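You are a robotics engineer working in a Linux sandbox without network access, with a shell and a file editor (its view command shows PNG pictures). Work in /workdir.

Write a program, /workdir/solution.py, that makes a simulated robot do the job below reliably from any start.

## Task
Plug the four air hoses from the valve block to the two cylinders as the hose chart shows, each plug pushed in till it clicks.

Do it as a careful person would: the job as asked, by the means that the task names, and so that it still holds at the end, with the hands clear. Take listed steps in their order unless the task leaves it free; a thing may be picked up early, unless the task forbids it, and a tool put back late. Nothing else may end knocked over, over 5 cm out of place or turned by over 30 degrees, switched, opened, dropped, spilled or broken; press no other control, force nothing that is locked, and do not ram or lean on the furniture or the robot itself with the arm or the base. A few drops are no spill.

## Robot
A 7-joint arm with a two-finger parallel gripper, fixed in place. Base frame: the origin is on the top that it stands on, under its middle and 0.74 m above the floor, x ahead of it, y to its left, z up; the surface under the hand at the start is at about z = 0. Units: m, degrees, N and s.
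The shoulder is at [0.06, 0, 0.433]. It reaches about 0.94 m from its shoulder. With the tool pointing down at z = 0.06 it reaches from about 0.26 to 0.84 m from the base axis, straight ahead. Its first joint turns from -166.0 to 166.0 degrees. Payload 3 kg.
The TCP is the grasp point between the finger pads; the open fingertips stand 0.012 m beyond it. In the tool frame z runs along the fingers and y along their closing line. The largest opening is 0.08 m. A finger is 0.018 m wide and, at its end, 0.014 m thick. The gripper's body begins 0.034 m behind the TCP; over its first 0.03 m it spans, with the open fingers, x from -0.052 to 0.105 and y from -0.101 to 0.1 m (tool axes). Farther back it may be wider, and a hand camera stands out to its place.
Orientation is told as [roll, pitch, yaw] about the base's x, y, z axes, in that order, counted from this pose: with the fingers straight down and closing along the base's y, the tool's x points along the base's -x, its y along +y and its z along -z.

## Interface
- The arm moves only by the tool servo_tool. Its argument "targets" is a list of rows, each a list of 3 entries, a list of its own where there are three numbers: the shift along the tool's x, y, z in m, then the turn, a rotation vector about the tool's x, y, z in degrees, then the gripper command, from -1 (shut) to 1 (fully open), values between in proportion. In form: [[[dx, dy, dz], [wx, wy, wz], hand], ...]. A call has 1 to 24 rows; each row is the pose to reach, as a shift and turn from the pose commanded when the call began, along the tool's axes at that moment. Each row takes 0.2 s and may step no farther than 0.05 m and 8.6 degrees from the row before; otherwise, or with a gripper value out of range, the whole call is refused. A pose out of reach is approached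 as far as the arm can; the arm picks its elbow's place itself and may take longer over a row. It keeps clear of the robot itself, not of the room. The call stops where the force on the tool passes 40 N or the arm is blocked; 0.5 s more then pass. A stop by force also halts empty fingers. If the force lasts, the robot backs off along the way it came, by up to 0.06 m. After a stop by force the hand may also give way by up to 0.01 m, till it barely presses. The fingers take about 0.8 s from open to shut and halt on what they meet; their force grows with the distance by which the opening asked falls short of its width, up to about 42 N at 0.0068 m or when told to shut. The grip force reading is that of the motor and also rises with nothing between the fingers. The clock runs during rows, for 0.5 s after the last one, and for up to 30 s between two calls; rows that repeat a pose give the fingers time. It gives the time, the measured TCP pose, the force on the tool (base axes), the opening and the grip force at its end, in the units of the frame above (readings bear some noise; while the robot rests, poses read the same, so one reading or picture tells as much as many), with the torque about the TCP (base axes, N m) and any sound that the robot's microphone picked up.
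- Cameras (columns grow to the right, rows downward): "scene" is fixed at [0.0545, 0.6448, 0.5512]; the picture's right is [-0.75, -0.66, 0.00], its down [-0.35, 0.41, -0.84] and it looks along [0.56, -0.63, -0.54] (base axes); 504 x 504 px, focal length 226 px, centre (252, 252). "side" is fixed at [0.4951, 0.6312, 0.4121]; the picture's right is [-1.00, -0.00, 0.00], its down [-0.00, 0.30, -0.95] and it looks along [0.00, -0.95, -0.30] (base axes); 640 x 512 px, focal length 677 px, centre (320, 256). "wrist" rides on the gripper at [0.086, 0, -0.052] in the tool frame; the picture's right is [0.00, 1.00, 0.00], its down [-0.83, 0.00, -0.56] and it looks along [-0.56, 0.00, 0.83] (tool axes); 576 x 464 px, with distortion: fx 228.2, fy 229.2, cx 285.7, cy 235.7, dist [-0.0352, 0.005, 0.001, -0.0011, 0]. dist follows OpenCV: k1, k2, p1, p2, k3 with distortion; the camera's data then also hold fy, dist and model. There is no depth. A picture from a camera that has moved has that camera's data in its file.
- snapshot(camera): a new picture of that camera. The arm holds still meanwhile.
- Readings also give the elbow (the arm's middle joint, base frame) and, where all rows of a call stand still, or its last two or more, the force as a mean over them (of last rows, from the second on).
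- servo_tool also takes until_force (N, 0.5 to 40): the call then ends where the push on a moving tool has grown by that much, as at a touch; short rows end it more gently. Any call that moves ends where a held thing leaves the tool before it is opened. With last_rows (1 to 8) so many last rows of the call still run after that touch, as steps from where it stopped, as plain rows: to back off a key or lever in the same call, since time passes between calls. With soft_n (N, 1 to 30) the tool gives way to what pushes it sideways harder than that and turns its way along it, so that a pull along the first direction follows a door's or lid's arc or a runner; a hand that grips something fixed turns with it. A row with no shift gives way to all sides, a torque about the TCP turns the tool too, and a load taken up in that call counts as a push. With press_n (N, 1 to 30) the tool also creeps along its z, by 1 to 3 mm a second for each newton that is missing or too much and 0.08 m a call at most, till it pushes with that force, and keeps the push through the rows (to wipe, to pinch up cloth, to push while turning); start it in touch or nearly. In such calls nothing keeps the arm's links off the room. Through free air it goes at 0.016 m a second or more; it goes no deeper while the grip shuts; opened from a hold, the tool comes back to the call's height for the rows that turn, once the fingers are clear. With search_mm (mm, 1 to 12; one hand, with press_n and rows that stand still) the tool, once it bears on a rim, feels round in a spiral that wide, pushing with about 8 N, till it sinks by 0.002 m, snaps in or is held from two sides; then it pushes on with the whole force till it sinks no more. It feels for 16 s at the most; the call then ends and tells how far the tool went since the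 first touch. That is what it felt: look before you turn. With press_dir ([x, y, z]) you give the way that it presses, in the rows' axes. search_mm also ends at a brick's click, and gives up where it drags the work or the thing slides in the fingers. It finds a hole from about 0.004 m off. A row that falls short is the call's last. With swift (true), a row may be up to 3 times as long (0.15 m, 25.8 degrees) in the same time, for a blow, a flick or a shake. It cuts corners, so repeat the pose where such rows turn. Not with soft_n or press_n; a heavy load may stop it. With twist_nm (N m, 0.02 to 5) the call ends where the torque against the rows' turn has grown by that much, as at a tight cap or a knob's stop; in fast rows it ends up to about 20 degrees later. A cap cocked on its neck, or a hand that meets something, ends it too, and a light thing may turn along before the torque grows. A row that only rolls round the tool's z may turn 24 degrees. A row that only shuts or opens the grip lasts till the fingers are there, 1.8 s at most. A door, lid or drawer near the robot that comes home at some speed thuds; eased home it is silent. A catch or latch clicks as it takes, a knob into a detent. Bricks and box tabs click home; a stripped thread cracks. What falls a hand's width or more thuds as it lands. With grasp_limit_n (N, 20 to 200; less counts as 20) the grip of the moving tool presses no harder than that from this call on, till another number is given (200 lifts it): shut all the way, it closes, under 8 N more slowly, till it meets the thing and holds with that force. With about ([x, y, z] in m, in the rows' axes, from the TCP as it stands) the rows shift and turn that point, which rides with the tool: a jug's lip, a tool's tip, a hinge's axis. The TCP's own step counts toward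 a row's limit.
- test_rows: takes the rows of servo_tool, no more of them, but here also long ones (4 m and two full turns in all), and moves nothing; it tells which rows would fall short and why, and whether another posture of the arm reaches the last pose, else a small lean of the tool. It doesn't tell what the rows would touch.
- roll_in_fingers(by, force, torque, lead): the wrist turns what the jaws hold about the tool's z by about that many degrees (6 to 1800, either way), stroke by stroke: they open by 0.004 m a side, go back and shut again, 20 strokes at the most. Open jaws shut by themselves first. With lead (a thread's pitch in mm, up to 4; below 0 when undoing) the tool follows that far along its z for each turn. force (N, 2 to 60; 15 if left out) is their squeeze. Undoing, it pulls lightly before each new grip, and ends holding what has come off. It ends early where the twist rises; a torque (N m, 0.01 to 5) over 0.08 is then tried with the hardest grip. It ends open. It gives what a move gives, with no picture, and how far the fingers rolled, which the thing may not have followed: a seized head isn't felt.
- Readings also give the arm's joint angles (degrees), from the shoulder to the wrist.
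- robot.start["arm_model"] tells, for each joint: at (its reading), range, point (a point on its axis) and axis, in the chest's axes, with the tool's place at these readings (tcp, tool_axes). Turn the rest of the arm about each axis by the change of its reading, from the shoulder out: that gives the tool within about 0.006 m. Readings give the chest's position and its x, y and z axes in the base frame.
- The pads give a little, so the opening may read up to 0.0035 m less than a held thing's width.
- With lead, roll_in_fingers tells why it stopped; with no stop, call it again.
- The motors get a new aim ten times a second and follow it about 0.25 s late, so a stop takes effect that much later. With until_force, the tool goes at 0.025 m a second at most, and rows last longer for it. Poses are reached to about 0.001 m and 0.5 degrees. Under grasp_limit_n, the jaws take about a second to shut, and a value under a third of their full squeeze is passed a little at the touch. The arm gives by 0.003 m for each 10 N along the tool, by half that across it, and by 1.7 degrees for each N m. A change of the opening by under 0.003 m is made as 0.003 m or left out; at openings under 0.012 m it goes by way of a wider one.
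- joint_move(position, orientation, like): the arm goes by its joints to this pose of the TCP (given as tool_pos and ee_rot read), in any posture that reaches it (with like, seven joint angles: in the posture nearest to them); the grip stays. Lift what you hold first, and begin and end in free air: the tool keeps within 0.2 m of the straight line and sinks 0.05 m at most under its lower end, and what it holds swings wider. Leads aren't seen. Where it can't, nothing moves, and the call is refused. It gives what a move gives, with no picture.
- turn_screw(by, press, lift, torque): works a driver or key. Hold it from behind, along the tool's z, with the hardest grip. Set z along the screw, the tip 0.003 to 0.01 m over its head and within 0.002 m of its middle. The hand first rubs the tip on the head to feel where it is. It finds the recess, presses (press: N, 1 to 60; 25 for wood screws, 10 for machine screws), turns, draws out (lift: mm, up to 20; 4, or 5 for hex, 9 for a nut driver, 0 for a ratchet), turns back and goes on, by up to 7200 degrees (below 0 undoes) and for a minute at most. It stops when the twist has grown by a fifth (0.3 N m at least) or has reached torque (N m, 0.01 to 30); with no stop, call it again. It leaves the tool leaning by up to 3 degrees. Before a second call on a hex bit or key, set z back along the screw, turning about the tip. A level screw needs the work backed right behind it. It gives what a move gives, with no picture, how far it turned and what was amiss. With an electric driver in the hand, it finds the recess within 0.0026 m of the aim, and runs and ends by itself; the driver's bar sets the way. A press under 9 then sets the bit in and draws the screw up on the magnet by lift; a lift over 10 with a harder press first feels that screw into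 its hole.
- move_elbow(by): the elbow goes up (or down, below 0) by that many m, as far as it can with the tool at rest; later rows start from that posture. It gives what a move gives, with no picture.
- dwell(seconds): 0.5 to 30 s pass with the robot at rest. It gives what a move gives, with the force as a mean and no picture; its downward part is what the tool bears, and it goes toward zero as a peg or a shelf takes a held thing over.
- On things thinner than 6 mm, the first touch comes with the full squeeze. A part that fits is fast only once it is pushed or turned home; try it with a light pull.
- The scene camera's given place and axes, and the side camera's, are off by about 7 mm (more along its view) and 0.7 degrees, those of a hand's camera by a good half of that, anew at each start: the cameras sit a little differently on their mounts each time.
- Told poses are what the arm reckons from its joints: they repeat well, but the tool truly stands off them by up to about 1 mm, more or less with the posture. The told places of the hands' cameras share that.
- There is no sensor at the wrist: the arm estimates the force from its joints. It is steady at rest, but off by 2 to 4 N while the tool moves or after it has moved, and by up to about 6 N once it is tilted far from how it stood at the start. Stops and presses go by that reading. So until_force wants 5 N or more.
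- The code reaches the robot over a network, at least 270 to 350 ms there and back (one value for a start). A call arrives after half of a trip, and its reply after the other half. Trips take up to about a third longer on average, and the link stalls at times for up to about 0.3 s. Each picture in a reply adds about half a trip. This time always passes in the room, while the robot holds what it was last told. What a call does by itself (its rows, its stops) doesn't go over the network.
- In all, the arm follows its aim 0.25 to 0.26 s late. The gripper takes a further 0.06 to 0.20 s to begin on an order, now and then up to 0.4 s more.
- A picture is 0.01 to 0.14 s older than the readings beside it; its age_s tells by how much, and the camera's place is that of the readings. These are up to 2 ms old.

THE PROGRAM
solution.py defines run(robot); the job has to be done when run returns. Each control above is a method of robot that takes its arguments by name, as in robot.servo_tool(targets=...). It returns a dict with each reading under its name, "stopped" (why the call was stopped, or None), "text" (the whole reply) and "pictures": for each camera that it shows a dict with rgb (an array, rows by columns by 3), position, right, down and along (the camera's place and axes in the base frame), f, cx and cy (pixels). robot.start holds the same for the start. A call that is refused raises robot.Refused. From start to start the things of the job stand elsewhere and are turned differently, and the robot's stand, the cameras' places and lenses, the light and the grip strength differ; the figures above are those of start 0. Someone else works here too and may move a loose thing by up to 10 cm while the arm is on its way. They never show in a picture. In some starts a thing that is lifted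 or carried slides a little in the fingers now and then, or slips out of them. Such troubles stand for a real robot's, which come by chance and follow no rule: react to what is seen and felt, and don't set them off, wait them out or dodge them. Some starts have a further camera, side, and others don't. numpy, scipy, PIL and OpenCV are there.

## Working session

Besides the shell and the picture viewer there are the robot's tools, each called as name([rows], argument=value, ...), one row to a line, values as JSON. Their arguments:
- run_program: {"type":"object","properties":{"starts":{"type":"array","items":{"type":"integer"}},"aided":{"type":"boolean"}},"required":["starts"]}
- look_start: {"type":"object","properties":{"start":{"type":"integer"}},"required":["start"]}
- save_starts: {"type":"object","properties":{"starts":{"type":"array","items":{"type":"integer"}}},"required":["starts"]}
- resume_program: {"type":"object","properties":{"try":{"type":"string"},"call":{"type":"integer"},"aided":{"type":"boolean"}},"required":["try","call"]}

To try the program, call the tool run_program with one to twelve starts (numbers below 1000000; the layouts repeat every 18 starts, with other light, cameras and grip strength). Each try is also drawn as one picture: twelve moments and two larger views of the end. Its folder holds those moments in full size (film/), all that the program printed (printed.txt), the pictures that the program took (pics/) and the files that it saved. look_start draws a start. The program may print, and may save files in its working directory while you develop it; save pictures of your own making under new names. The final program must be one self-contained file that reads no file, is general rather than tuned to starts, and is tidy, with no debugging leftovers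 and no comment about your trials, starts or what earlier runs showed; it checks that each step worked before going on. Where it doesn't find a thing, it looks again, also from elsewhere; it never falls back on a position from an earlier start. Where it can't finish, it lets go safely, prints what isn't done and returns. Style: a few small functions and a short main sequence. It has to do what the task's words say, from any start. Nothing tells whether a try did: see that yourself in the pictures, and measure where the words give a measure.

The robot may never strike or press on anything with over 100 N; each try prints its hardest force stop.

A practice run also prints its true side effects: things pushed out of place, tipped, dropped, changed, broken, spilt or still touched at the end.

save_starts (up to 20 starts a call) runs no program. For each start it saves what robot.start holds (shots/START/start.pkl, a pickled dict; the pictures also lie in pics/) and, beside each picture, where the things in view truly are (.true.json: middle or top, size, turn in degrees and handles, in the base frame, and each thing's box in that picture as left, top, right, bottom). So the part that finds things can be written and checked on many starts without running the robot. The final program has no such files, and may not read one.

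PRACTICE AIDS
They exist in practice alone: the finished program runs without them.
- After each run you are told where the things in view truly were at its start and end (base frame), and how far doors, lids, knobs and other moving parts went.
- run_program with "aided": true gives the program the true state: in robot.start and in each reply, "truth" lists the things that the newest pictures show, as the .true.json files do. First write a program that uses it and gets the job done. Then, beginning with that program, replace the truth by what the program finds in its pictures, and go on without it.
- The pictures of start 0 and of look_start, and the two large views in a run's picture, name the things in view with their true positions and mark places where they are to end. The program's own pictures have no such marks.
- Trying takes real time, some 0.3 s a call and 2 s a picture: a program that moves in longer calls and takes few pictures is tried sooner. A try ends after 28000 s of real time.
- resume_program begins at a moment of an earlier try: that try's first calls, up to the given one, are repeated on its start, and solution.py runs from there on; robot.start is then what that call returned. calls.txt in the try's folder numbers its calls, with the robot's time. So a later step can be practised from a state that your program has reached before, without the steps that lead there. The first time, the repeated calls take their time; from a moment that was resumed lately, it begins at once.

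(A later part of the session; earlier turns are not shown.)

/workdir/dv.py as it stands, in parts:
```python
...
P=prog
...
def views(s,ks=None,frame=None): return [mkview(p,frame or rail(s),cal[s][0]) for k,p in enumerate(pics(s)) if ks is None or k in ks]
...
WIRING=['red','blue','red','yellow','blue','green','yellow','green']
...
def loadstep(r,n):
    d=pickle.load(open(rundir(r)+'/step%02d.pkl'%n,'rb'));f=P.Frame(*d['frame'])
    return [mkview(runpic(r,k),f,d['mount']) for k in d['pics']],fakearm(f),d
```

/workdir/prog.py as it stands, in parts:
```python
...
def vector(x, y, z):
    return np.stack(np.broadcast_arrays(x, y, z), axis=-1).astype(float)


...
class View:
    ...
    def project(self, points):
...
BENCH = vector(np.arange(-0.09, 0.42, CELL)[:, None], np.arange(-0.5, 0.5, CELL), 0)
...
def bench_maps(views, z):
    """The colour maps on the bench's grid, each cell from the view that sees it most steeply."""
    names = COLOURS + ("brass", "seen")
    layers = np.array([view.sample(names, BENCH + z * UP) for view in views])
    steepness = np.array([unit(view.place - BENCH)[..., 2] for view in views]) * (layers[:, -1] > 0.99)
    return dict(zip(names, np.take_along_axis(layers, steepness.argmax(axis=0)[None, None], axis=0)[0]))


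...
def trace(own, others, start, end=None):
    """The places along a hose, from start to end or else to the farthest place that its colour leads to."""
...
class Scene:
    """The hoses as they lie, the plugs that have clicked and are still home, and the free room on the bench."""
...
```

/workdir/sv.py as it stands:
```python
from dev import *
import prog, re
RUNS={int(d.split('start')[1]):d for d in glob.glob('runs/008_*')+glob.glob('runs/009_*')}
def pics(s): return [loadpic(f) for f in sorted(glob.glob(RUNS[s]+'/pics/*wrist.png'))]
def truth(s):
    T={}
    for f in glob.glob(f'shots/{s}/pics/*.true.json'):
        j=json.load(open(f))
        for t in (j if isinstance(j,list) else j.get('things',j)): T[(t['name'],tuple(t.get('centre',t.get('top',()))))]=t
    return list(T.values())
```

View /workdir/v/a.png

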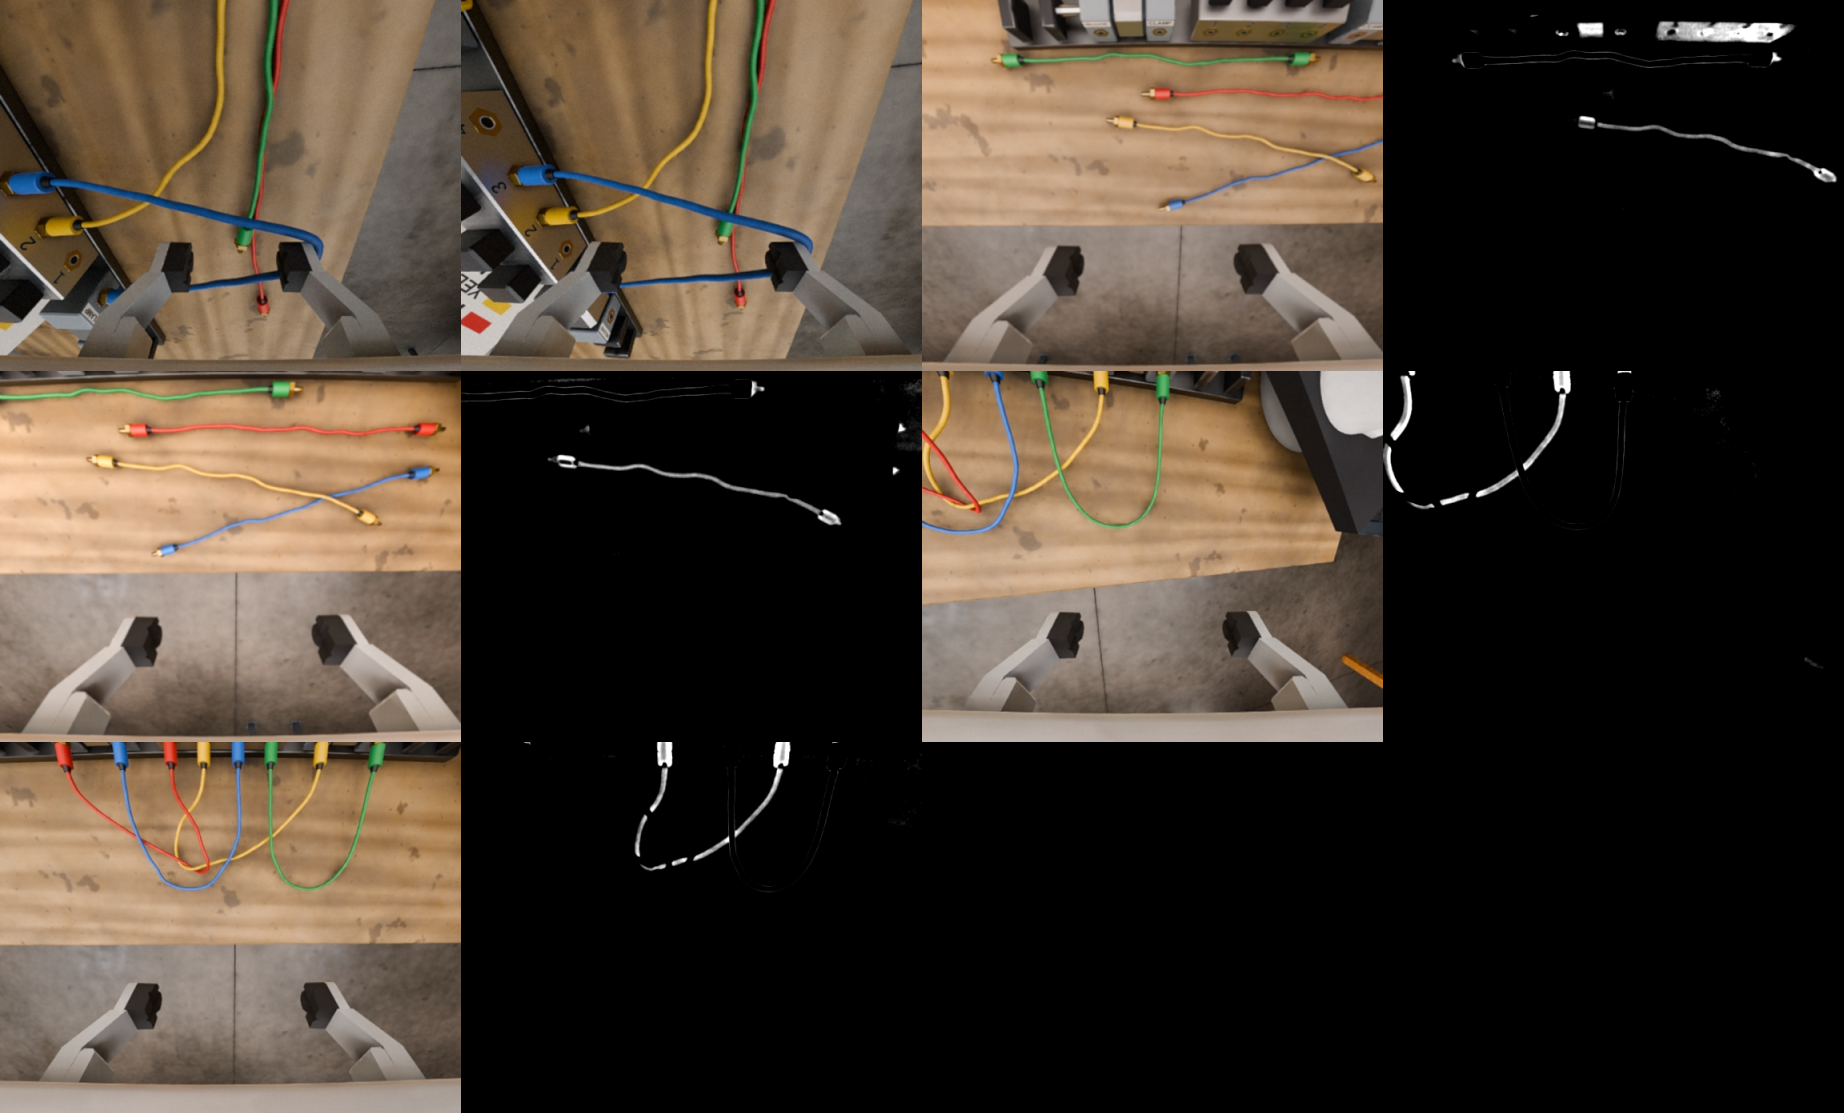

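```bash
cd /workdir && cat > t20.py <<'E'
from dv import *
sets=[(str(s),views(s,(2,8,9))) for s in sorted(RUNS)]+[(d[-5:],loadstep(d[5:],1)[0]) for d in sorted(glob.glob('runs/013*'))]
for name,V in sets:
    sc=P.Scene(V,WIRING,set());h=sc.hoses['yellow'];v=V[1]
    im=cv2.GaussianBlur(np.float32(v.rgb),(0,0),0.7)
    def at(X): return cv2.remap(im,v.project(X[None]),None,cv2.INTER_LINEAR)[0]
    def f(c):
        r,g,b=np.median(c,0);return '(%3.0f %3.0f %3.0f) h%.2f s%.2f'%(r,g,b,(g-b)/(r-b),(r-b)/r)
    wood=at(P.vector(np.random.uniform(0.05,0.28,300),np.random.uniform(-0.2,0.2,300),0))
    if name=='18005': line=P.trace(P.bench_maps(V,0.006)['yellow'],0*P.BENCH[...,0],np.array([0.11,-0.12,0]),np.array([0.16,0.15,0]))
    else: line=h.line
    print(name.ljust(6),'wood',f(wood),'hose',f(at(line[20:-20]+0.005*P.UP)),'sleeve',f(at(np.vstack([p.at([-0.005,0,0.005])+0.006*P.UP for p in h.ends[1:]]))),'m',np.round([p.match for p in h.ends],2))
E
python3 t20.py
```

```text
1      wood (144 110  78) h0.49 s0.46 hose (194 149  57) h0.67 s0.71 sleeve (206 159  45) h0.71 s0.78 m [1.1  0.98]
2      wood (146 113  79) h0.51 s0.46 hose (187 147  67) h0.67 s0.64 sleeve (207 165  77) h0.68 s0.63 m [1.01 0.97]
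3      wood (138 109  79) h0.50 s0.43 hose (191 150  60) h0.69 s0.69 sleeve (207 163  58) h0.71 s0.72 m [1.16 1.07]
4      wood (129 107  76) h0.57 s0.41 hose (174 141  67) h0.70 s0.62 sleeve (186 154  81) h0.70 s0.57 m [1.07 1.08]
5      wood (121  98  76) h0.49 s0.37 hose (163 132  59) h0.70 s0.64 sleeve (190 156  68) h0.72 s0.64 m [1.09 1.02]
6      wood (129 103  71) h0.55 s0.45 hose (153 122  41) h0.72 s0.73 sleeve (176 140  45) h0.73 s0.75 m [1.02 1.06]
7      wood (181 145 107) h0.51 s0.41 hose (228 182  85) h0.68 s0.63 sleeve (245 197  83) h0.70 s0.66 m [0.98 0.95]
8      wood (140 108  69) h0.55 s0.50 hose (179 138  57) h0.67 s0.68 sleeve (195 153  63) h0.68 s0.68 m [1.05 0.98]
9      wood (168 131  94) h0.50 s0.44 hose (210 162  77) h0.64 s0.64 sleeve (225 175  76) h0.67 s0.66 m [1.09 1.07]
10     wood (142 119  91) h0.56 s0.36 hose (181 150  67) h0.73 s0.63 sleeve (188 155  59) h0.75 s0.69 m [1.09 1.09]
11     wood (172 136  95) h0.53 s0.45 hose (210 163  67) h0.67 s0.68 sleeve (241 190  77) h0.69 s0.68 m [0.98 0.88]
12     wood (140 110  73) h0.55 s0.48 hose (185 145  57) h0.69 s0.69 sleeve (201 158  56) h0.71 s0.72 m [1.03 1.02]
13     wood (130 104  74) h0.54 s0.43 hose (173 137  51) h0.70 s0.71 sleeve (188 151  60) h0.71 s0.68 m [1.16 1.12]
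14     wood (152 124  89) h0.57 s0.42 hose (195 160  78) h0.70 s0.60 sleeve (211 176  93) h0.71 s0.56 m [0.98 0.98]
15     wood (156 128  97) h0.53 s0.38 hose (203 165  82) h0.68 s0.60 sleeve (208 169  83) h0.68 s0.60 m [1.08 1.04]
16     wood (129 103  71) h0.55 s0.45 hose (165 131  53) h0.70 s0.68 sleeve (181 146  55) h0.72 s0.69 m [0.97 1.  ]
17     wood (150 122  88) h0.56 s0.42 hose (191 155  72) h0.70 s0.63 sleeve (213 176  91) h0.70 s0.57 m [1.04 1.05]
19     wood (121  97  70) h0.53 s0.42 hose (161 127  48) h0.71 s0.70 sleeve (168 134  43) h0.73 s0.74 m [1.12 1.12]
18000  wood (147 122  92) h0.53 s0.37 hose (195 160  71) h0.73 s0.64 sleeve (210 174  66) h0.75 s0.69 m [1.15 1.12]
18002  wood (173 140 109) h0.48 s0.37 hose (208 167  93) h0.64 s0.55 sleeve (224 184 114) h0.64 s0.49 m [0.7  1.05]
18003  wood (171 138 105) h0.50 s0.38 hose (208 166  95) h0.63 s0.55 sleeve (217 177 100) h0.66 s0.54 m [0.89 1.04]
18005  wood (215 172 135) h0.46 s0.37 hose (251 207 132) h0.63 s0.47 sleeve (  0   0   0) hnan snan m [0.64 0.88]
18006  wood (166 132  93) h0.53 s0.44 hose (191 148  50) h0.70 s0.74 sleeve (218 174  67) h0.71 s0.69 m [1.17 1.22]
18007  wood (153 126  93) h0.55 s0.39 hose (189 149  61) h0.69 s0.68 sleeve (199 158  58) h0.71 s0.71 m [1.11 1.15]
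18009  wood (118  94  68) h0.53 s0.42 hose (154 122  47) h0.70 s0.69 sleeve (172 137  42) h0.73 s0.76 m [1.2  1.19]
18011  wood (128 105  81) h0.51 s0.37 hose (158 127  51) h0.71 s0.68 sleeve (181 145  54) h0.72 s0.70 m [1.16 1.1 ]
18016  wood (144 111  75) h0.52 s0.48 hose (189 147  54) h0.68 s0.72 sleeve (205 160  49) h0.71 s0.76 m [1.08 1.01]/workdir/t20.py:8: RuntimeWarning: invalid value encountered in scalar divide
  r,g,b=np.median(c,0);return '(%3.0f %3.0f %3.0f) h%.2f s%.2f'%(r,g,b,(g-b)/(r-b),(r-b)/r)
```

```bash
cd /workdir && wc -l src/*.py && cat src/a_base.py src/b_arm.py
```

```text
  206 src/a_base.py
  102 src/b_arm.py
  105 src/c_rail.py
  129 src/d_plugs.py
   94 src/e_scene.py
  274 src/f_plan.py
  208 src/g_act.py
 1118 total
"""Plugs the four air hoses into the valve block and the cylinders as the hose chart shows.

Everything is found with the wrist camera. Lengths are in metres and angles in degrees.
Once the rail with the sockets is found, all places are in its frame: x out of the sockets,
y along them from left to right, z up from the bench. A hand pose is the array
(x, y, z, heading, lean, tilt): the TCP, the way that the camera's side faces, and how far the
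wrist leans backwards and tilts to the left.
"""
from contextlib import suppress
from dataclasses import dataclass, replace
from itertools import combinations, permutations, product

import cv2
import numpy as np
from scipy.optimize import least_squares
from scipy.sparse import coo_matrix
from scipy.sparse.csgraph import dijkstra
from scipy.spatial.transform import Rotation

UP = np.array([0.0, 0.0, 1.0])
COLOURS = ("red", "yellow", "blue", "green")
INWARD = 180.0  # the heading into the sockets

# The parts' measures.
SOCKET_Y = np.array([-0.2075, -0.132, -0.066, -0.022, 0.022, 0.066, 0.132, 0.2075])
SOCKET_Z = 0.040
BLOCK_TOP, SOLENOID_TOP = 0.066, 0.090
SLEEVE_RADIUS = 0.008
SEATED_X = 0.0172  # of the middle of a plug's sleeve, once it is home
HOSE_SPAN = 0.435  # between the middles of a straight hose's sleeves
STAND = (-0.025, 0.04, 0.188, 0.188, 0.108)  # the robot's plate in the base frame: middle, half sides and top


class Trouble(Exception):
    """Something that the job cannot go on without is missing."""


# ---------------------------------------------------------------- geometry

def vector(x, y, z):
    return np.stack(np.broadcast_arrays(x, y, z), axis=-1).astype(float)


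def toward(heading, pitch=0.0):
    heading, pitch = np.radians(heading), np.radians(pitch)
    return vector(np.cos(heading) * np.cos(pitch), np.sin(heading) * np.cos(pitch), np.sin(pitch))


def heading_of(direction):
    return np.degrees(np.arctan2(direction[..., 1], direction[..., 0]))


def nearest_turn(angle, centre):
    """The angle plus the whole turns that bring it closest to centre."""
    return centre + (angle - centre + 180) % 360 - 180


def length(vectors):
    return np.linalg.norm(vectors, axis=-1)


def unit(vectors):
    return vectors / (length(vectors)[..., None] + 1e-12)


def square_to(axis, vectors):
    """The part of the vectors that is at right angles to the axis."""
    return vectors - axis * np.sum(vectors * axis, axis=-1, keepdims=True)


def hand_axes(poses):
    """The tool's x, y and z axes as rows."""
    ahead, up = toward(poses[..., 3]), toward(poses[..., 3] + 90, 90 - poses[..., 5])
    cos, sin = np.cos(np.radians(poses[..., 4:5])), np.sin(np.radians(poses[..., 4:5]))
    return np.stack([cos * ahead + sin * up, np.cross(ahead, up), sin * ahead - cos * up], axis=-2)


def shifted(pose, x=0.0, y=0.0, z=0.0):
    return pose + np.pad([x, y, z], (0, len(pose) - 3))


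def ramp(values, low, high):
    return np.clip((values - low) / (high - low), 0, 1)


def climb(score, start, steps, rounds=20):
    """Hill climbing with shrinking steps; score rates many rows of parameters at once."""
    moves = np.array(list(product(*[(0, -step, step) if step else (0,) for step in steps])))
    best, scale = np.array(start, float), 1.0
    for _ in range(rounds):
        scores = score(best + scale * moves)
        best = best + scale * moves[scores.argmax()]
        if scores.argmax() == 0:
            scale /= 2
        if scale < 0.06:
            break
    return best, scores.max()


@dataclass
class Frame:
    """An upright frame, given in an outer one."""
    origin: np.ndarray
    facing: float

    @property
    def axes(self):
        return np.array([toward(self.facing), toward(self.facing + 90), UP])

    def outer(self, points):
        return self.origin + np.asarray(points) @ self.axes

    def inner(self, points):
        return (np.asarray(points) - self.origin) @ self.axes.T

    def moved(self, x, y, turn):
        return Frame(self.outer([x, y, 0]), self.facing + turn)


# ---------------------------------------------------------------- pictures

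class View:
    """A picture from the wrist camera, placed in a frame."""

    def __init__(self, picture, frame, mount, tcp, tool, opening):
        self.rgb = np.asarray(picture["rgb"])
        self.told_place = frame.inner(picture["position"])
        self.told_axes = unit(np.array([picture[k] for k in ("right", "down", "along")])) @ frame.axes.T
        self.lens = np.array([[picture["f"], 0, picture["cx"]],
                              [0, picture.get("fy", picture["f"]), picture["cy"]], [0, 0, 1]])
        self.dist = np.array(picture.get("dist", [0] * 5), float)
        self.remount(mount)
        self.free = self.free_of_hand(tcp, tool, opening / 2)
        self.maps = colour_maps(self.rgb, self.free)

    def remount(self, mount):
        """Corrects the told camera pose by a shift and a turn in the camera's own axes."""
        self.place = self.told_place + mount[:3] @ self.told_axes
        self.axes = Rotation.from_rotvec(mount[3:]).as_matrix() @ self.told_axes

    def project(self, points):
        local = np.float32((points - self.place) @ self.axes.T)
        depth = np.maximum(local[..., 2], 1e-3)
        x, y = np.clip(local[..., 0] / depth, -2, 2), np.clip(local[..., 1] / depth, -2, 2)
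        k1, k2, p1, p2, k3 = np.float32(self.dist)
        r2 = x * x + y * y
        gain = 1 + r2 * (k1 + r2 * (k2 + r2 * k3))
        bent = np.stack([x * gain + 2 * p1 * x * y + p2 * (r2 + 2 * x * x),
                         y * gain + 2 * p2 * x * y + p1 * (r2 + 2 * y * y)], axis=-1)
        return np.float32(bent * np.diag(self.lens)[:2] + self.lens[:2, 2])

    def rays(self, pixels):
        """The directions to the pixels, in the camera's axes."""
        flat = cv2.undistortPoints(np.float64(pixels).reshape(-1, 1, 2), self.lens, self.dist)[:, 0]
        return unit(vector(flat[:, 0], flat[:, 1], 1))

    def sample(self, names, points):
        """The named colour maps' values at points (rows x columns x 3), a layer for each name."""
        pixels = self.project(points)
        return np.array([cv2.remap(self.maps[name], pixels, None, cv2.INTER_LINEAR) for name in names])

    def free_of_hand(self, tcp, tool, half):
        free = np.ones(self.rgb.shape[:2], np.uint8)
        tip = [(-0.002, 0.014), (0.015, 0.014), (-0.002, -0.009), (0.02, -0.009)]
        root = [(0.002, -0.007), (0.02, -0.007), (0.002, -0.036), (0.034, -0.036)]
        for side, outline in product((-1, 1), (tip, root)):
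            corners = np.array([(x, side * (half + y), z) for x in (-0.012, 0.012) for y, z in outline])
            cv2.fillConvexPoly(free, cv2.convexHull(np.int32(self.project(tcp + corners @ tool))), 0)
        free[int(self.project(tcp + np.array([0.02, 0, -0.031]) @ tool)[1]):] = 0
        return free


def colour_maps(rgb, free):
    """How much each pixel looks like each hose colour, like wood, brass, steel or something black."""
    image = cv2.GaussianBlur(np.float32(rgb), (0, 0), 0.7)
    red, green, blue = cv2.split(image)
    bright = image.max(axis=2)
    warmth = (red - blue) / (bright + 10)
    hue = (green - blue) / np.maximum(red - blue, 1)
    woody = (warmth > 0.25) & (hue > 0.35) & (hue < 0.68) & (free > 0)
    wood_hue, wood_bright = (np.median(hue[woody]), np.median(bright[woody])) if woody.any() else (0.53, 150)
    scale = bright + 0.08 * wood_bright
    off_wood = (green - blue - wood_hue * (red - blue)) / scale
    maps = {"red": ramp(-off_wood, 0.07, 0.25) * ramp((red - green) / scale, 0.2, 0.35),
            "yellow": ramp(off_wood, 0.02, 0.09) * ramp((red - blue) / scale, 0.25, 0.4)
            * ramp((red - green) / scale, 0.0, 0.08),
            "blue": ramp((blue - red) / scale, 0.08, 0.35) * ramp((blue - green) / scale, -0.03, 0.07),
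            "green": ramp((green - np.maximum(red, blue)) / scale, 0.04, 0.3),
            "wood": ramp(warmth, 0.15, 0.28) * ramp(abs(off_wood), 0.09, 0.04),
            "steel": ramp(warmth, 0.17, 0.05) * ramp(bright / wood_bright, 0.45, 0.7),
            "black": ramp(bright / wood_bright, 0.6, 0.35),
            "brass": warmth,
            "bright": bright / wood_bright,
            "seen": np.ones_like(bright)}
    maps["yellow"] *= 1 - cv2.dilate(maps["green"], np.ones((5, 5)))  # green on wood has a yellow fringe
    return {name: np.float32(values * free) for name, values in maps.items()}


def peaks(image, count, radius, least):
    """The (row, column) of the highest local maxima."""
    top = (image == cv2.dilate(image, np.ones((2 * radius + 1,) * 2))) & (image > least)
    found = []
    for spot in np.argwhere(top)[np.argsort(-image[top])]:
        if len(found) < count and all(abs(spot - other).max() > radius for other in found):
            found.append(spot)
    return found


# ---------------------------------------------------------------- the arm

class Arm:
    """Moves the hand in a frame. Rows count from the commanded pose, so that pose is tracked as the aim."""

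    def __init__(self, robot):
        self.robot = robot
        self.frame, self.mount = Frame(np.zeros(3), 0.0), np.zeros(6)
        self.aim = np.array([0, 0, 0, 180.0, 0, 0])
        self.note(robot.start)
        self.opening = self.width
        self.resync()

    def note(self, reply):
        turn = Rotation.from_euler("xyz", reply["ee_rot"], degrees=True).as_matrix()
        self.tcp = self.frame.inner(reply["tool_pos"])
        self.tool = (turn * [-1, 1, -1]).T @ self.frame.axes.T
        self.width, self.reply = reply["width"], reply

    def resync(self):
        """Takes the measured pose for the aim: right after a stop, and in free air to cancel the servo's error."""
        x, y, z = self.tool
        self.aim = np.array([*self.tcp, nearest_turn(heading_of(y) + 90, self.aim[3]),
                             *np.degrees([np.arctan2(x[2], -z[2]), np.arcsin(y[2])])])

    def adopt(self, frame):
        """Works in another frame from now on, which is given in the present one."""
        facing = nearest_turn(self.frame.facing + frame.facing, 45)
        self.aim[3] += self.frame.facing - facing
        self.frame = Frame(self.frame.outer(frame.origin), facing)
        self.note(self.reply)
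        self.resync()

    def strain(self, poses):
        """How hard the poses are for the arm: 0 is easy, 1 is the limit of its reach, its shoulder or its wrist."""
        z = hand_axes(poses)[..., 2, :]
        flange = poses[..., :3] - 0.207 * z - self.frame.inner([0.06, 0, 0.433])
        offset = outward = unit(square_to(z, flange * [1, 1, 0]))
        for _ in range(3):
            wrist = flange - 0.088 * offset
            reach = length(wrist)
            rise = np.degrees(np.arcsin(wrist[..., 2] / reach))
            at_wrist, at_shoulder = (np.degrees(np.arccos(np.clip((reach ** 2 + square) / (2 * link * reach), -1, 1)))
                                     for square, link in ((0.0476, 0.3928), (-0.0476, 0.3266)))
            forearm = square_to(z, toward(heading_of(wrist), rise - at_wrist - 12))
            offset = unit(forearm * np.tanh(np.sum(forearm * outward, axis=-1, keepdims=True) / 0.1) + 0.1 * outward)
        roll = nearest_turn(heading_of(offset), -self.frame.facing) - poses[..., 3] + 225
        return np.max([(reach - 0.66) / 0.05, (0.33 - reach) / 0.08, (rise + at_shoulder - 55) / 25,
                       (abs(roll) - 135) / 22, 0 * reach], axis=0)

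    def follow(self, *stations, step=0.04, turn=7.0, hold=0, **options):
        """Runs straight from station to station; False if the arm was stopped."""
        poses, hand = [self.aim], float(np.clip(self.opening / 0.04 - 1, -1, 1))
        for station in stations:
            change = station - poses[-1]
            count = int(max(length(change[:3]) / step, length(change[3:]) / turn)) + 1
            poses += list(np.linspace(poses[-1], station, count + 1)[1:])
        poses = np.array(poses[1:] + poses[-1:] * hold)
        for part in np.array_split(poses, (len(poses) + 23) // 24):
            shifts = (part[:, :3] - self.aim[:3]) @ hand_axes(self.aim).T
            turns = Rotation.from_matrix(hand_axes(self.aim) @ hand_axes(part).swapaxes(1, 2)).as_rotvec(degrees=True)
            rows = [[shift.tolist(), rotation.tolist(), hand] for shift, rotation in zip(shifts, turns)]
            self.note(self.robot.servo_tool(targets=rows, **options))
            self.aim = part[-1].copy()
            if self.reply["stopped"] or "press_n" in options or length(self.tcp - self.aim[:3]) > 0.02:
                self.resync()
                return False
        return True

    def travel(self, pose, height=0.12):
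        """Goes to the pose by way of a height that is clear of everything on the bench."""
        height = max(height, min(self.aim[2], pose[2]))
        rise = [shifted(self.aim, z=height - self.aim[2])] if self.aim[2] < height - 0.005 else []
        return self.follow(*rise, shifted(pose, z=max(height - pose[2], 0)), pose)

    def unwind(self):
        """Brings back an elbow that has wandered to the side; the hand has to be in free air."""
        joints, place = self.reply["joint angles"], self.reply["tool_pos"]
        if abs(joints[2]) > 40:
            with suppress(self.robot.Refused):
                self.note(self.robot.joint_move(position=list(place), orientation=list(self.reply["ee_rot"]),
                                                like=[float(heading_of(np.array(place))), 30, 0, 130, 0, 50, joints[6]]))
                self.resync()

    def grip(self, opening, **options):
        self.opening = opening
        self.follow(self.aim, hold=1, **options)

    def look(self):
        picture = self.robot.snapshot(camera="wrist")["pictures"]["wrist"]
        return View(picture, self.frame, self.mount, self.tcp, self.tool, self.width)

    def look_from(self, pose):
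        """A view with the fingers wide open, from the pose or as near to it as the arm reaches with ease."""
        pose = np.array(pose, float)
        inward = unit((self.frame.inner(np.zeros(3)) - pose[:3]) * [1, 1, 0]) * 0.01
        choices = np.array([shifted(pose, *(k * inward)) for k in sorted(range(-15, 16), key=abs)])
        self.opening = 0.08
        self.travel(choices[np.maximum(self.strain(choices), 0.6).argmin()])
        return self.look()
```

```bash
cd /workdir && cat src/c_rail.py src/d_plugs.py src/e_scene.py
```

```text
# ---------------------------------------------------------------- the rail, the camera's mount and the chart

def rail_marks():
    """Places on and around the rail, with the colour map that they should show and its weight."""
    def both_sides(xs, ys, z):
        return np.array([(x, side * y, z) for x, y, side in product(xs, ys, (-1, 1))])
    return [("steel", 0.375, both_sides((-0.01, -0.04), (0.123, 0.141, 0.1985, 0.2165), BLOCK_TOP)),
            ("black", 0.25, both_sides((-0.021, -0.04), (0.016, 0.028, 0.06, 0.072), SOLENOID_TOP)),
            ("black", 0.125, both_sides((-0.02, -0.04), (0.265, 0.29, 0.315), 0.03)),
            ("wood", 0.25, both_sides((0.03, 0.06, -0.125), (0.04, 0.13, 0.21, 0.3), 0.0))]


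def search_rail(view, cell=0.006, span=0.9):
    """The best pose of the rail out of all places and turns on the bench, and its match (0 to 1)."""
    steps = np.arange(-span, span, cell)
    floor = vector(view.place[0] + steps[:, None], view.place[1] + steps, 0)
    pad, size = int(0.36 / cell), len(steps)
    layers = [(np.pad(view.sample([name], floor + marks[0, 2] * UP)[0], pad) * weight / len(marks), marks)
              for name, weight, marks in rail_marks()]
    best = (None, -1)
    for facing in np.arange(0, 360, 1.5):
        total = np.zeros((size, size), np.float32)
        for layer, marks in layers:
            for row, column, _ in np.int32(np.round(marks @ Frame(0, facing).axes / cell)) + pad:
                total += layer[row:row + size, column:column + size]
        if total.max() > best[1]:
            best = (Frame(floor.reshape(-1, 3)[total.argmax()], facing), total.max())
    return best


def facing_the_hoses(view, rail):
    """The rail looks much the same from behind: its front is where the hoses lie."""
    def hose_share(frame):
        area = frame.outer(vector(np.arange(0.01, 0.28, 0.002)[:, None], np.arange(-0.3, 0.3, 0.002), 0.003))
        wood, *hoses = view.sample(["wood", "red", "blue", "green"], area)
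        return np.sum(sum(hoses) * (cv2.blur(wood, (15, 15)) > 0.5))
    return max(rail, rail.moved(-0.055, 0, 180), key=hose_share)


def calibrate(views):
    """The correction of the camera's mount that makes the rays to the same specks meet."""
    sift, matcher, pairs = cv2.SIFT_create(contrastThreshold=0.015), cv2.BFMatcher(), []
    found = [sift.detectAndCompute(cv2.cvtColor(view.rgb, cv2.COLOR_RGB2GRAY),
                                   cv2.erode(view.free, np.ones((15, 15)))) for view in views]
    for i, j in combinations([k for k, (specks, _) in enumerate(found) if len(specks) > 10], 2):
        good = [a for a, b in matcher.knnMatch(found[i][1], found[j][1], k=2) if a.distance < 0.75 * b.distance]
        if len(good) > 3:
            pairs.append((views[i], views[i].rays([found[i][0][match.queryIdx].pt for match in good]),
                          views[j], views[j].rays([found[j][0][match.trainIdx].pt for match in good])))

    def misses(mount):
        for view in views:
            view.remount(mount)
        parts = [mount / 0.01]
        for first, a, second, b in pairs:
            a, b, base = a @ first.axes, b @ second.axes, unit(second.place - first.place)
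            spread = np.linalg.norm(np.cross([a, b], base), axis=(0, 2)) + 1e-6
            parts.append(first.lens[0, 0] * (np.cross(a, b) @ base) / spread)
        return np.concatenate(parts)

    mount = np.zeros(6)
    for pixels in (3, 1, 0.5):
        mount = least_squares(misses, mount, bounds=(-0.025, 0.025), loss="cauchy", f_scale=pixels, x_scale=0.01).x
    for view in views:
        view.remount(mount)
    return mount


def socket_match(views, moves):
    """How well dark holes in brass rings show at the sockets, for each move (x, y, turn) of the rail."""
    circle = toward(90, np.arange(0, 360, 45))
    rings = np.concatenate([radius * circle for radius in (0.001, 0.002, 0.0035, 0.0045, 0.0062, 0.0075, 0.011)])
    weights = np.repeat([[0, 0, -1, 0, 1, 1, -1], [-1, -1, 0, 1, 1, 0, 0]], len(circle), axis=1) / 16
    scores = []
    for view, y in product(views, SOCKET_Y):
        if abs(view.place[1] - y) < 0.2:
            holes = vector(moves[:, 0], moves[:, 1], SOCKET_Z) + y * toward(90 + moves[:, 2])
            scores.append(np.einsum("mpk,mk->p", view.sample(["brass", "bright"], holes[:, None] + rings), weights))
    return np.mean(scores, axis=0)


def fit_sockets(views):
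    """The move (x, y, turn) that sets the rail's frame exactly on its sockets, and how well they match."""
    steps = np.arange(-0.027, 0.0271, 0.0015)
    moves = np.array(list(product(steps, steps, np.arange(-4, 4.1, 0.4))))
    return climb(lambda rows: socket_match(views, rows), moves[socket_match(views, moves).argmax()],
                 (0.001, 0.001, 0.25))


def read_chart(view):
    """The sockets' colours from left to right, from the chart's row of eight dots; None if unclear."""
    on_card = cv2.blur(view.maps["steel"], (21, 21)) > 0.4
    dots = [(colour, spot[::-1]) for colour in COLOURS
            for spot in peaks(cv2.GaussianBlur(view.maps[colour], (0, 0), 2) * on_card, 6, 8, 0.12)]
    if len(dots) < 8:
        return None
    rays = view.rays([pixel for _, pixel in dots])
    for first, second in combinations(rays, 2):
        in_line = np.flatnonzero(abs(rays @ unit(np.cross(first, second))) < 0.012)
        row = [dots[k][0] for k in sorted(in_line, key=lambda k: rays[k, 0])]
        if len(row) == 8 and set(row[2:6]) == set(row[:2] + row[6:]) == set(COLOURS):
            return row
    return None


# ---------------------------------------------------------------- plugs and hoses

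CELL = 0.002
BENCH = vector(np.arange(-0.09, 0.42, CELL)[:, None], np.arange(-0.5, 0.5, CELL), 0)


def cells(points):
    """The row and column of the bench's grid that lie under the points."""
    index = np.int32(np.round((points[..., :2] - BENCH[0, 0, :2]) / CELL))
    return tuple(np.clip(index[..., k], 0, BENCH.shape[k] - 1) for k in (0, 1))


@dataclass(eq=False)
class Plug:
    colour: str
    pose: np.ndarray  # the middle of the sleeve, then the nipple's heading and pitch
    match: float = 0.0
    socket: int = None  # where it belongs
    home: bool = False
    side: int = 0  # -1 for a hose's left plug, 1 for its right one

    def at(self, along, across=0.0):
        return plug_points(self.pose, along, across)


def plug_points(poses, along, across=0.0):
    """Places along and beside the axes of plugs."""
    along, across = (np.asarray(a, float)[..., None] for a in np.broadcast_arrays(along, across))
    poses = poses[..., None, :] if along.ndim > 1 else poses
    return poses[..., :3] + along * toward(poses[..., 3], poses[..., 4]) + across * toward(poses[..., 3] + 90)


def plug_marks(colour):
    """Spots on and beside a plug (along, across, toward the camera) with weights for its colour and for black."""
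    def ring(alongs, radius, angles):
        return [(a, radius * np.sin(t), radius * np.cos(t)) for a, t in product(alongs, np.radians(angles))]
    sleeve, front = (-0.008, -0.004, 0, 0.004, 0.008), float(colour != "yellow")  # brass looks yellow too
    parts = [(ring(sleeve, 0.008, (-50, 50)), 0.6, 0.0),
             (ring(sleeve, 0.0105, (-90, 90)), -0.6, 0.0),
             (ring((-0.0095,), 0.008, (-25, 0, 25)), 0.15, -0.15),
             (ring((-0.0145,), 0.0055, (-35, 0, 35)), -0.15, 0.15),
             (ring((0.0095,), 0.008, (-25, 0, 25)), 0.15, 0.0),
             (ring((0.0145,), 0.008, (-25, 0, 25)), -0.15 * front, -0.05),
             (ring((-0.018, -0.023), 0.0075, (-90, 90)), -0.15, 0.0),
             (ring((-0.022, -0.026, -0.03), 0.003, (0,)), 0.2, -0.05),
             (ring((0.037, 0.042, 0.047), 0.002, (0,)), -0.2, 0.0)]
    marks = np.array([(*spot, own / len(spots), black / len(spots)) for spots, own, black in parts for spot in spots])
    return marks[:, :3], marks[:, 3:].T


def plug_match(views, colour, poses):
    """How well a plug of the colour shows at each pose, in the mean over the views (about 1 at best)."""
    spots, weights = plug_marks(colour)
    axis, scores = toward(poses[:, 3], poses[:, 4]), []
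    for view in views:
        facing = unit(square_to(axis, view.place - poses[:, :3]))
        points = poses[:, None, :3] + spots @ np.stack([axis, np.cross(axis, facing), facing], axis=1)
        scores.append(np.einsum("mpk,mk->p", view.sample([colour, "black"], points), weights))
    return np.mean(scores, axis=0)


def views_of(views, point):
    """The views that show the point and what is round it, the steepest first."""
    around = point + 0.016 * toward(np.arange(0, 360, 45))[None]
    clear = [view for view in views if view.sample(["seen"], around).mean() > 0.85]
    return sorted(clear, key=lambda view: -unit(view.place - point)[2])


def fit_plug(views, colour, spot):
    """The plug that best matches the views, somewhere on the line of sight to a spot on the bench."""
    views = views_of(views, spot)
    if not views:
        return Plug(colour, np.append(spot, [0, 0]))

    def score(poses):
        sunk = np.maximum(SLEEVE_RADIUS + 0.012 * abs(np.sin(np.radians(poses[:, 4]))) - poses[:, 2], 0)
        tilted = abs(poses[:, 4]) * (poses[:, 2] < 0.03)
        return plug_match(views, colour, poses) - 2 * poses[:, 2] - 30 * sunk - tilted / 400

    stereo, sight = len(views) > 1, (views[0].place - spot) / (views[0].place - spot)[2]
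    starts = np.array([(*spot + (z - spot[2]) * sight, heading, pitch)
                       for z in np.arange(SLEEVE_RADIUS, 0.08 if stereo else 0.01, 0.008)
                       for heading, pitch in product(range(0, 360, 15), (0, -35, 35) if z > 0.02 else (0,))])
    starts = np.concatenate([np.column_stack([plug_points(starts, along), starts[:, 3:]])
                             for along in (-0.01, -0.005, 0, 0.005)])
    scores = score(starts)
    first = starts[scores.argmax()]
    reverse = starts[np.argmax(scores - 9 * (toward(starts[:, 3]) @ toward(first[3]) > 0))]
    pose, _ = max((climb(score, start, (0.002, 0.002, 0.002 * stereo, 6, 8 * stereo)) for start in (first, reverse)),
                  key=lambda fit: fit[1])
    return Plug(colour, pose, plug_match(views, colour, pose[None])[0])


def bench_maps(views, z):
    """The colour maps on the bench's grid, each cell from the view that sees it most steeply."""
    names = COLOURS + ("brass", "seen")
    layers = np.array([view.sample(names, BENCH + z * UP) for view in views])
    steepness = np.array([unit(view.place - BENCH)[..., 2] for view in views]) * (layers[:, -1] > 0.99)
    return dict(zip(names, np.take_along_axis(layers, steepness.argmax(axis=0)[None, None], axis=0)[0]))


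def find_plugs(views, colour, layer):
    """The plugs of the colour, the clearest first, from the thick spots in its map of the bench."""
    thick = cv2.GaussianBlur(layer, (0, 0), 2.2) - cv2.GaussianBlur(layer, (0, 0), 7)
    in_front = np.where(BENCH[..., 0] > 0, 1, 0.5)
    fits = [fit_plug(views, colour, BENCH[row, column] + SLEEVE_RADIUS * UP)
            for row, column in peaks(thick * in_front, 7, 7, 0.15)]
    found = []
    for plug in sorted(fits, key=lambda fit: -fit.match):
        if plug.match > 0.45 and all(length(plug.at(0) - other.at(0)) > 0.02 for other in found):
            found.append(plug)
    return found


def trace(own, others, start, end=None):
    """The places along a hose, from start to end or else to the farthest place that its colour leads to."""
    price = (1 + (1 - own) * (30 - 25 * others)).ravel()
    index = np.arange(own.size).reshape(own.shape)
    links = [(index[1:], index[:-1], 1), (index[:, 1:], index[:, :-1], 1),
             (index[1:, 1:], index[:-1, :-1], 1.41), (index[1:, :-1], index[:-1, 1:], 1.41)]
    a, b, step = (np.concatenate([np.broadcast_to(link[k], link[0].shape).ravel() for link in links]) for k in range(3))
    graph = coo_matrix((step * (price[a] + price[b]) * CELL / 2, (a, b)), shape=(own.size,) * 2)
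    cost, before = dijkstra(graph, directed=False, indices=index[cells(start)], return_predecessors=True)
    path = [np.argmax(cost * (cost < 1.6) * (own.ravel() > 0.6)) if end is None else index[cells(end)]]
    while before[path[-1]] >= 0:
        path.append(before[path[-1]])
    return BENCH.reshape(-1, 3)[path[::-1]]


@dataclass(eq=False)
class Hose:
    ends: list        # its two plugs, the left one first; a plug that isn't seen has no match
    line: np.ndarray  # its way from the left plug to the right one
    under: set        # the colours of the hoses that cross over it
    room: np.ndarray = None  # how far each cell of the bench is from it

    @property
    def loose(self):
        return [plug for plug in self.ends if not plug.home]

    def other(self, plug):
        return self.ends[plug is self.ends[0]]


def seated_pose(socket):
    return np.array([SEATED_X, SOCKET_Y[socket], SOCKET_Z, INWARD, 0])


def seen_home(views, colour, socket):
    """Do the views show a plug of the colour all the way in the socket?"""
    gaps = np.arange(-0.004, 0.02, 0.001)
    poses = seated_pose(socket) + gaps[:, None] * [1, 0, 0, 0, 0]
    match = plug_match(views_of(views, poses[0, :3]) or views, colour, poses)
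    return match.max() > 0.5 and gaps[match.argmax()] < 0.006


def find_hose(views, maps, colour, sockets, clicked):
    """The hose of a colour, with a socket for each plug so that it makes a plain loop; None if it isn't seen."""
    own = maps[colour] * (BENCH[..., 0] > 0.002)
    if np.sum(own > 0.6) < 30:
        return None
    others = np.max([maps[name] for name in COLOURS if name != colour], axis=0)
    ends = [Plug(colour, seated_pose(socket), 1.0, socket, True) for socket in sockets if socket in clicked]
    if len(ends) < 2:
        ends += [plug for plug in find_plugs(views, colour, maps[colour])
                 if all(length(plug.at(0) - end.at(0)) > 0.06 for end in ends)][:2 - len(ends)]
    while len(ends) < 2:
        thickest = BENCH.reshape(-1, 3)[cv2.blur(own, (5, 5)).argmax()]
        line = trace(own, others, ends[0].at(-0.02) if ends else thickest)
        ends.append(Plug(colour, np.array([*line[-1], heading_of(line[-1] - line[-8:][0]), 0])))
    if not ends[0].home:
        ends.sort(key=lambda plug: plug.pose[1])
    elif ends[0].socket != sockets[0]:
        ends.reverse()
    for plug, socket, side in zip(ends, sockets, (-1, 1)):
        plug.socket, plug.side, plug.pose[3] = socket, side, nearest_turn(plug.pose[3], INWARD - 90 * side)
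    line = trace(own, others, ends[0].at(-0.02), ends[1].at(-0.02))
    hidden = own[cells(line)] < 0.35
    return Hose(ends, line, {name for name in COLOURS if np.sum(hidden & (maps[name][cells(line)] > 0.6)) > 1})


def distance_to(mask):
    return cv2.distanceTransform(np.uint8(~mask), cv2.DIST_L2, 5) * CELL


def room_round(colour, layer, plugs):
    """For each cell of the bench, how far it is from the hose and the plugs of the colour."""
    def stroke(plug, back, front, width, value):
        rows, columns = cells(plug.at([back, front]))
        cv2.line(taken, *zip(columns.tolist(), rows.tolist()), value, int(width / CELL))

    taken = np.uint8(layer > 0.5)
    for plug in plugs if colour == "yellow" else ():
        stroke(plug, 0.012, 0.028, 0.026, 0)  # brass looks yellow too
    for plug in plugs:
        if plug.colour == colour and plug.match:
            stroke(plug, -0.008, 0.012, 0.014, 1)
            stroke(plug, -0.075 if plug.home else 0, 0.031, 0.006, 1)
    return distance_to((taken > 0) & (BENCH[..., 0] > 0.002))


def bench_edge(maps):
    """The x at which the warm colour of the wood ends."""
    warmth = np.median(maps["brass"], axis=1)
    fall = (warmth[:-8] - warmth[8:]) * (BENCH[4:-4, 0, 0] > 0.15)
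    return BENCH[fall.argmax() + 4, 0, 0]


class Scene:
    """The hoses as they lie, the plugs that have clicked and are still home, and the free room on the bench."""

    def __init__(self, views, wiring, clicked):
        self.seated = {socket for socket in clicked if seen_home(views, wiring[socket], socket)}
        maps = bench_maps(views, 0.006)
        hoses = {colour: find_hose(views, maps, colour, [k for k in range(8) if wiring[k] == colour], self.seated)
                 for colour in COLOURS}
        self.hoses = {colour: hose for colour, hose in hoses.items() if hose}
        self.plugs = [plug for hose in self.hoses.values() for plug in hose.ends]
        for colour, hose in self.hoses.items():
            hose.room = room_round(colour, maps[colour], self.plugs)
        self.edge = bench_edge(maps)
```

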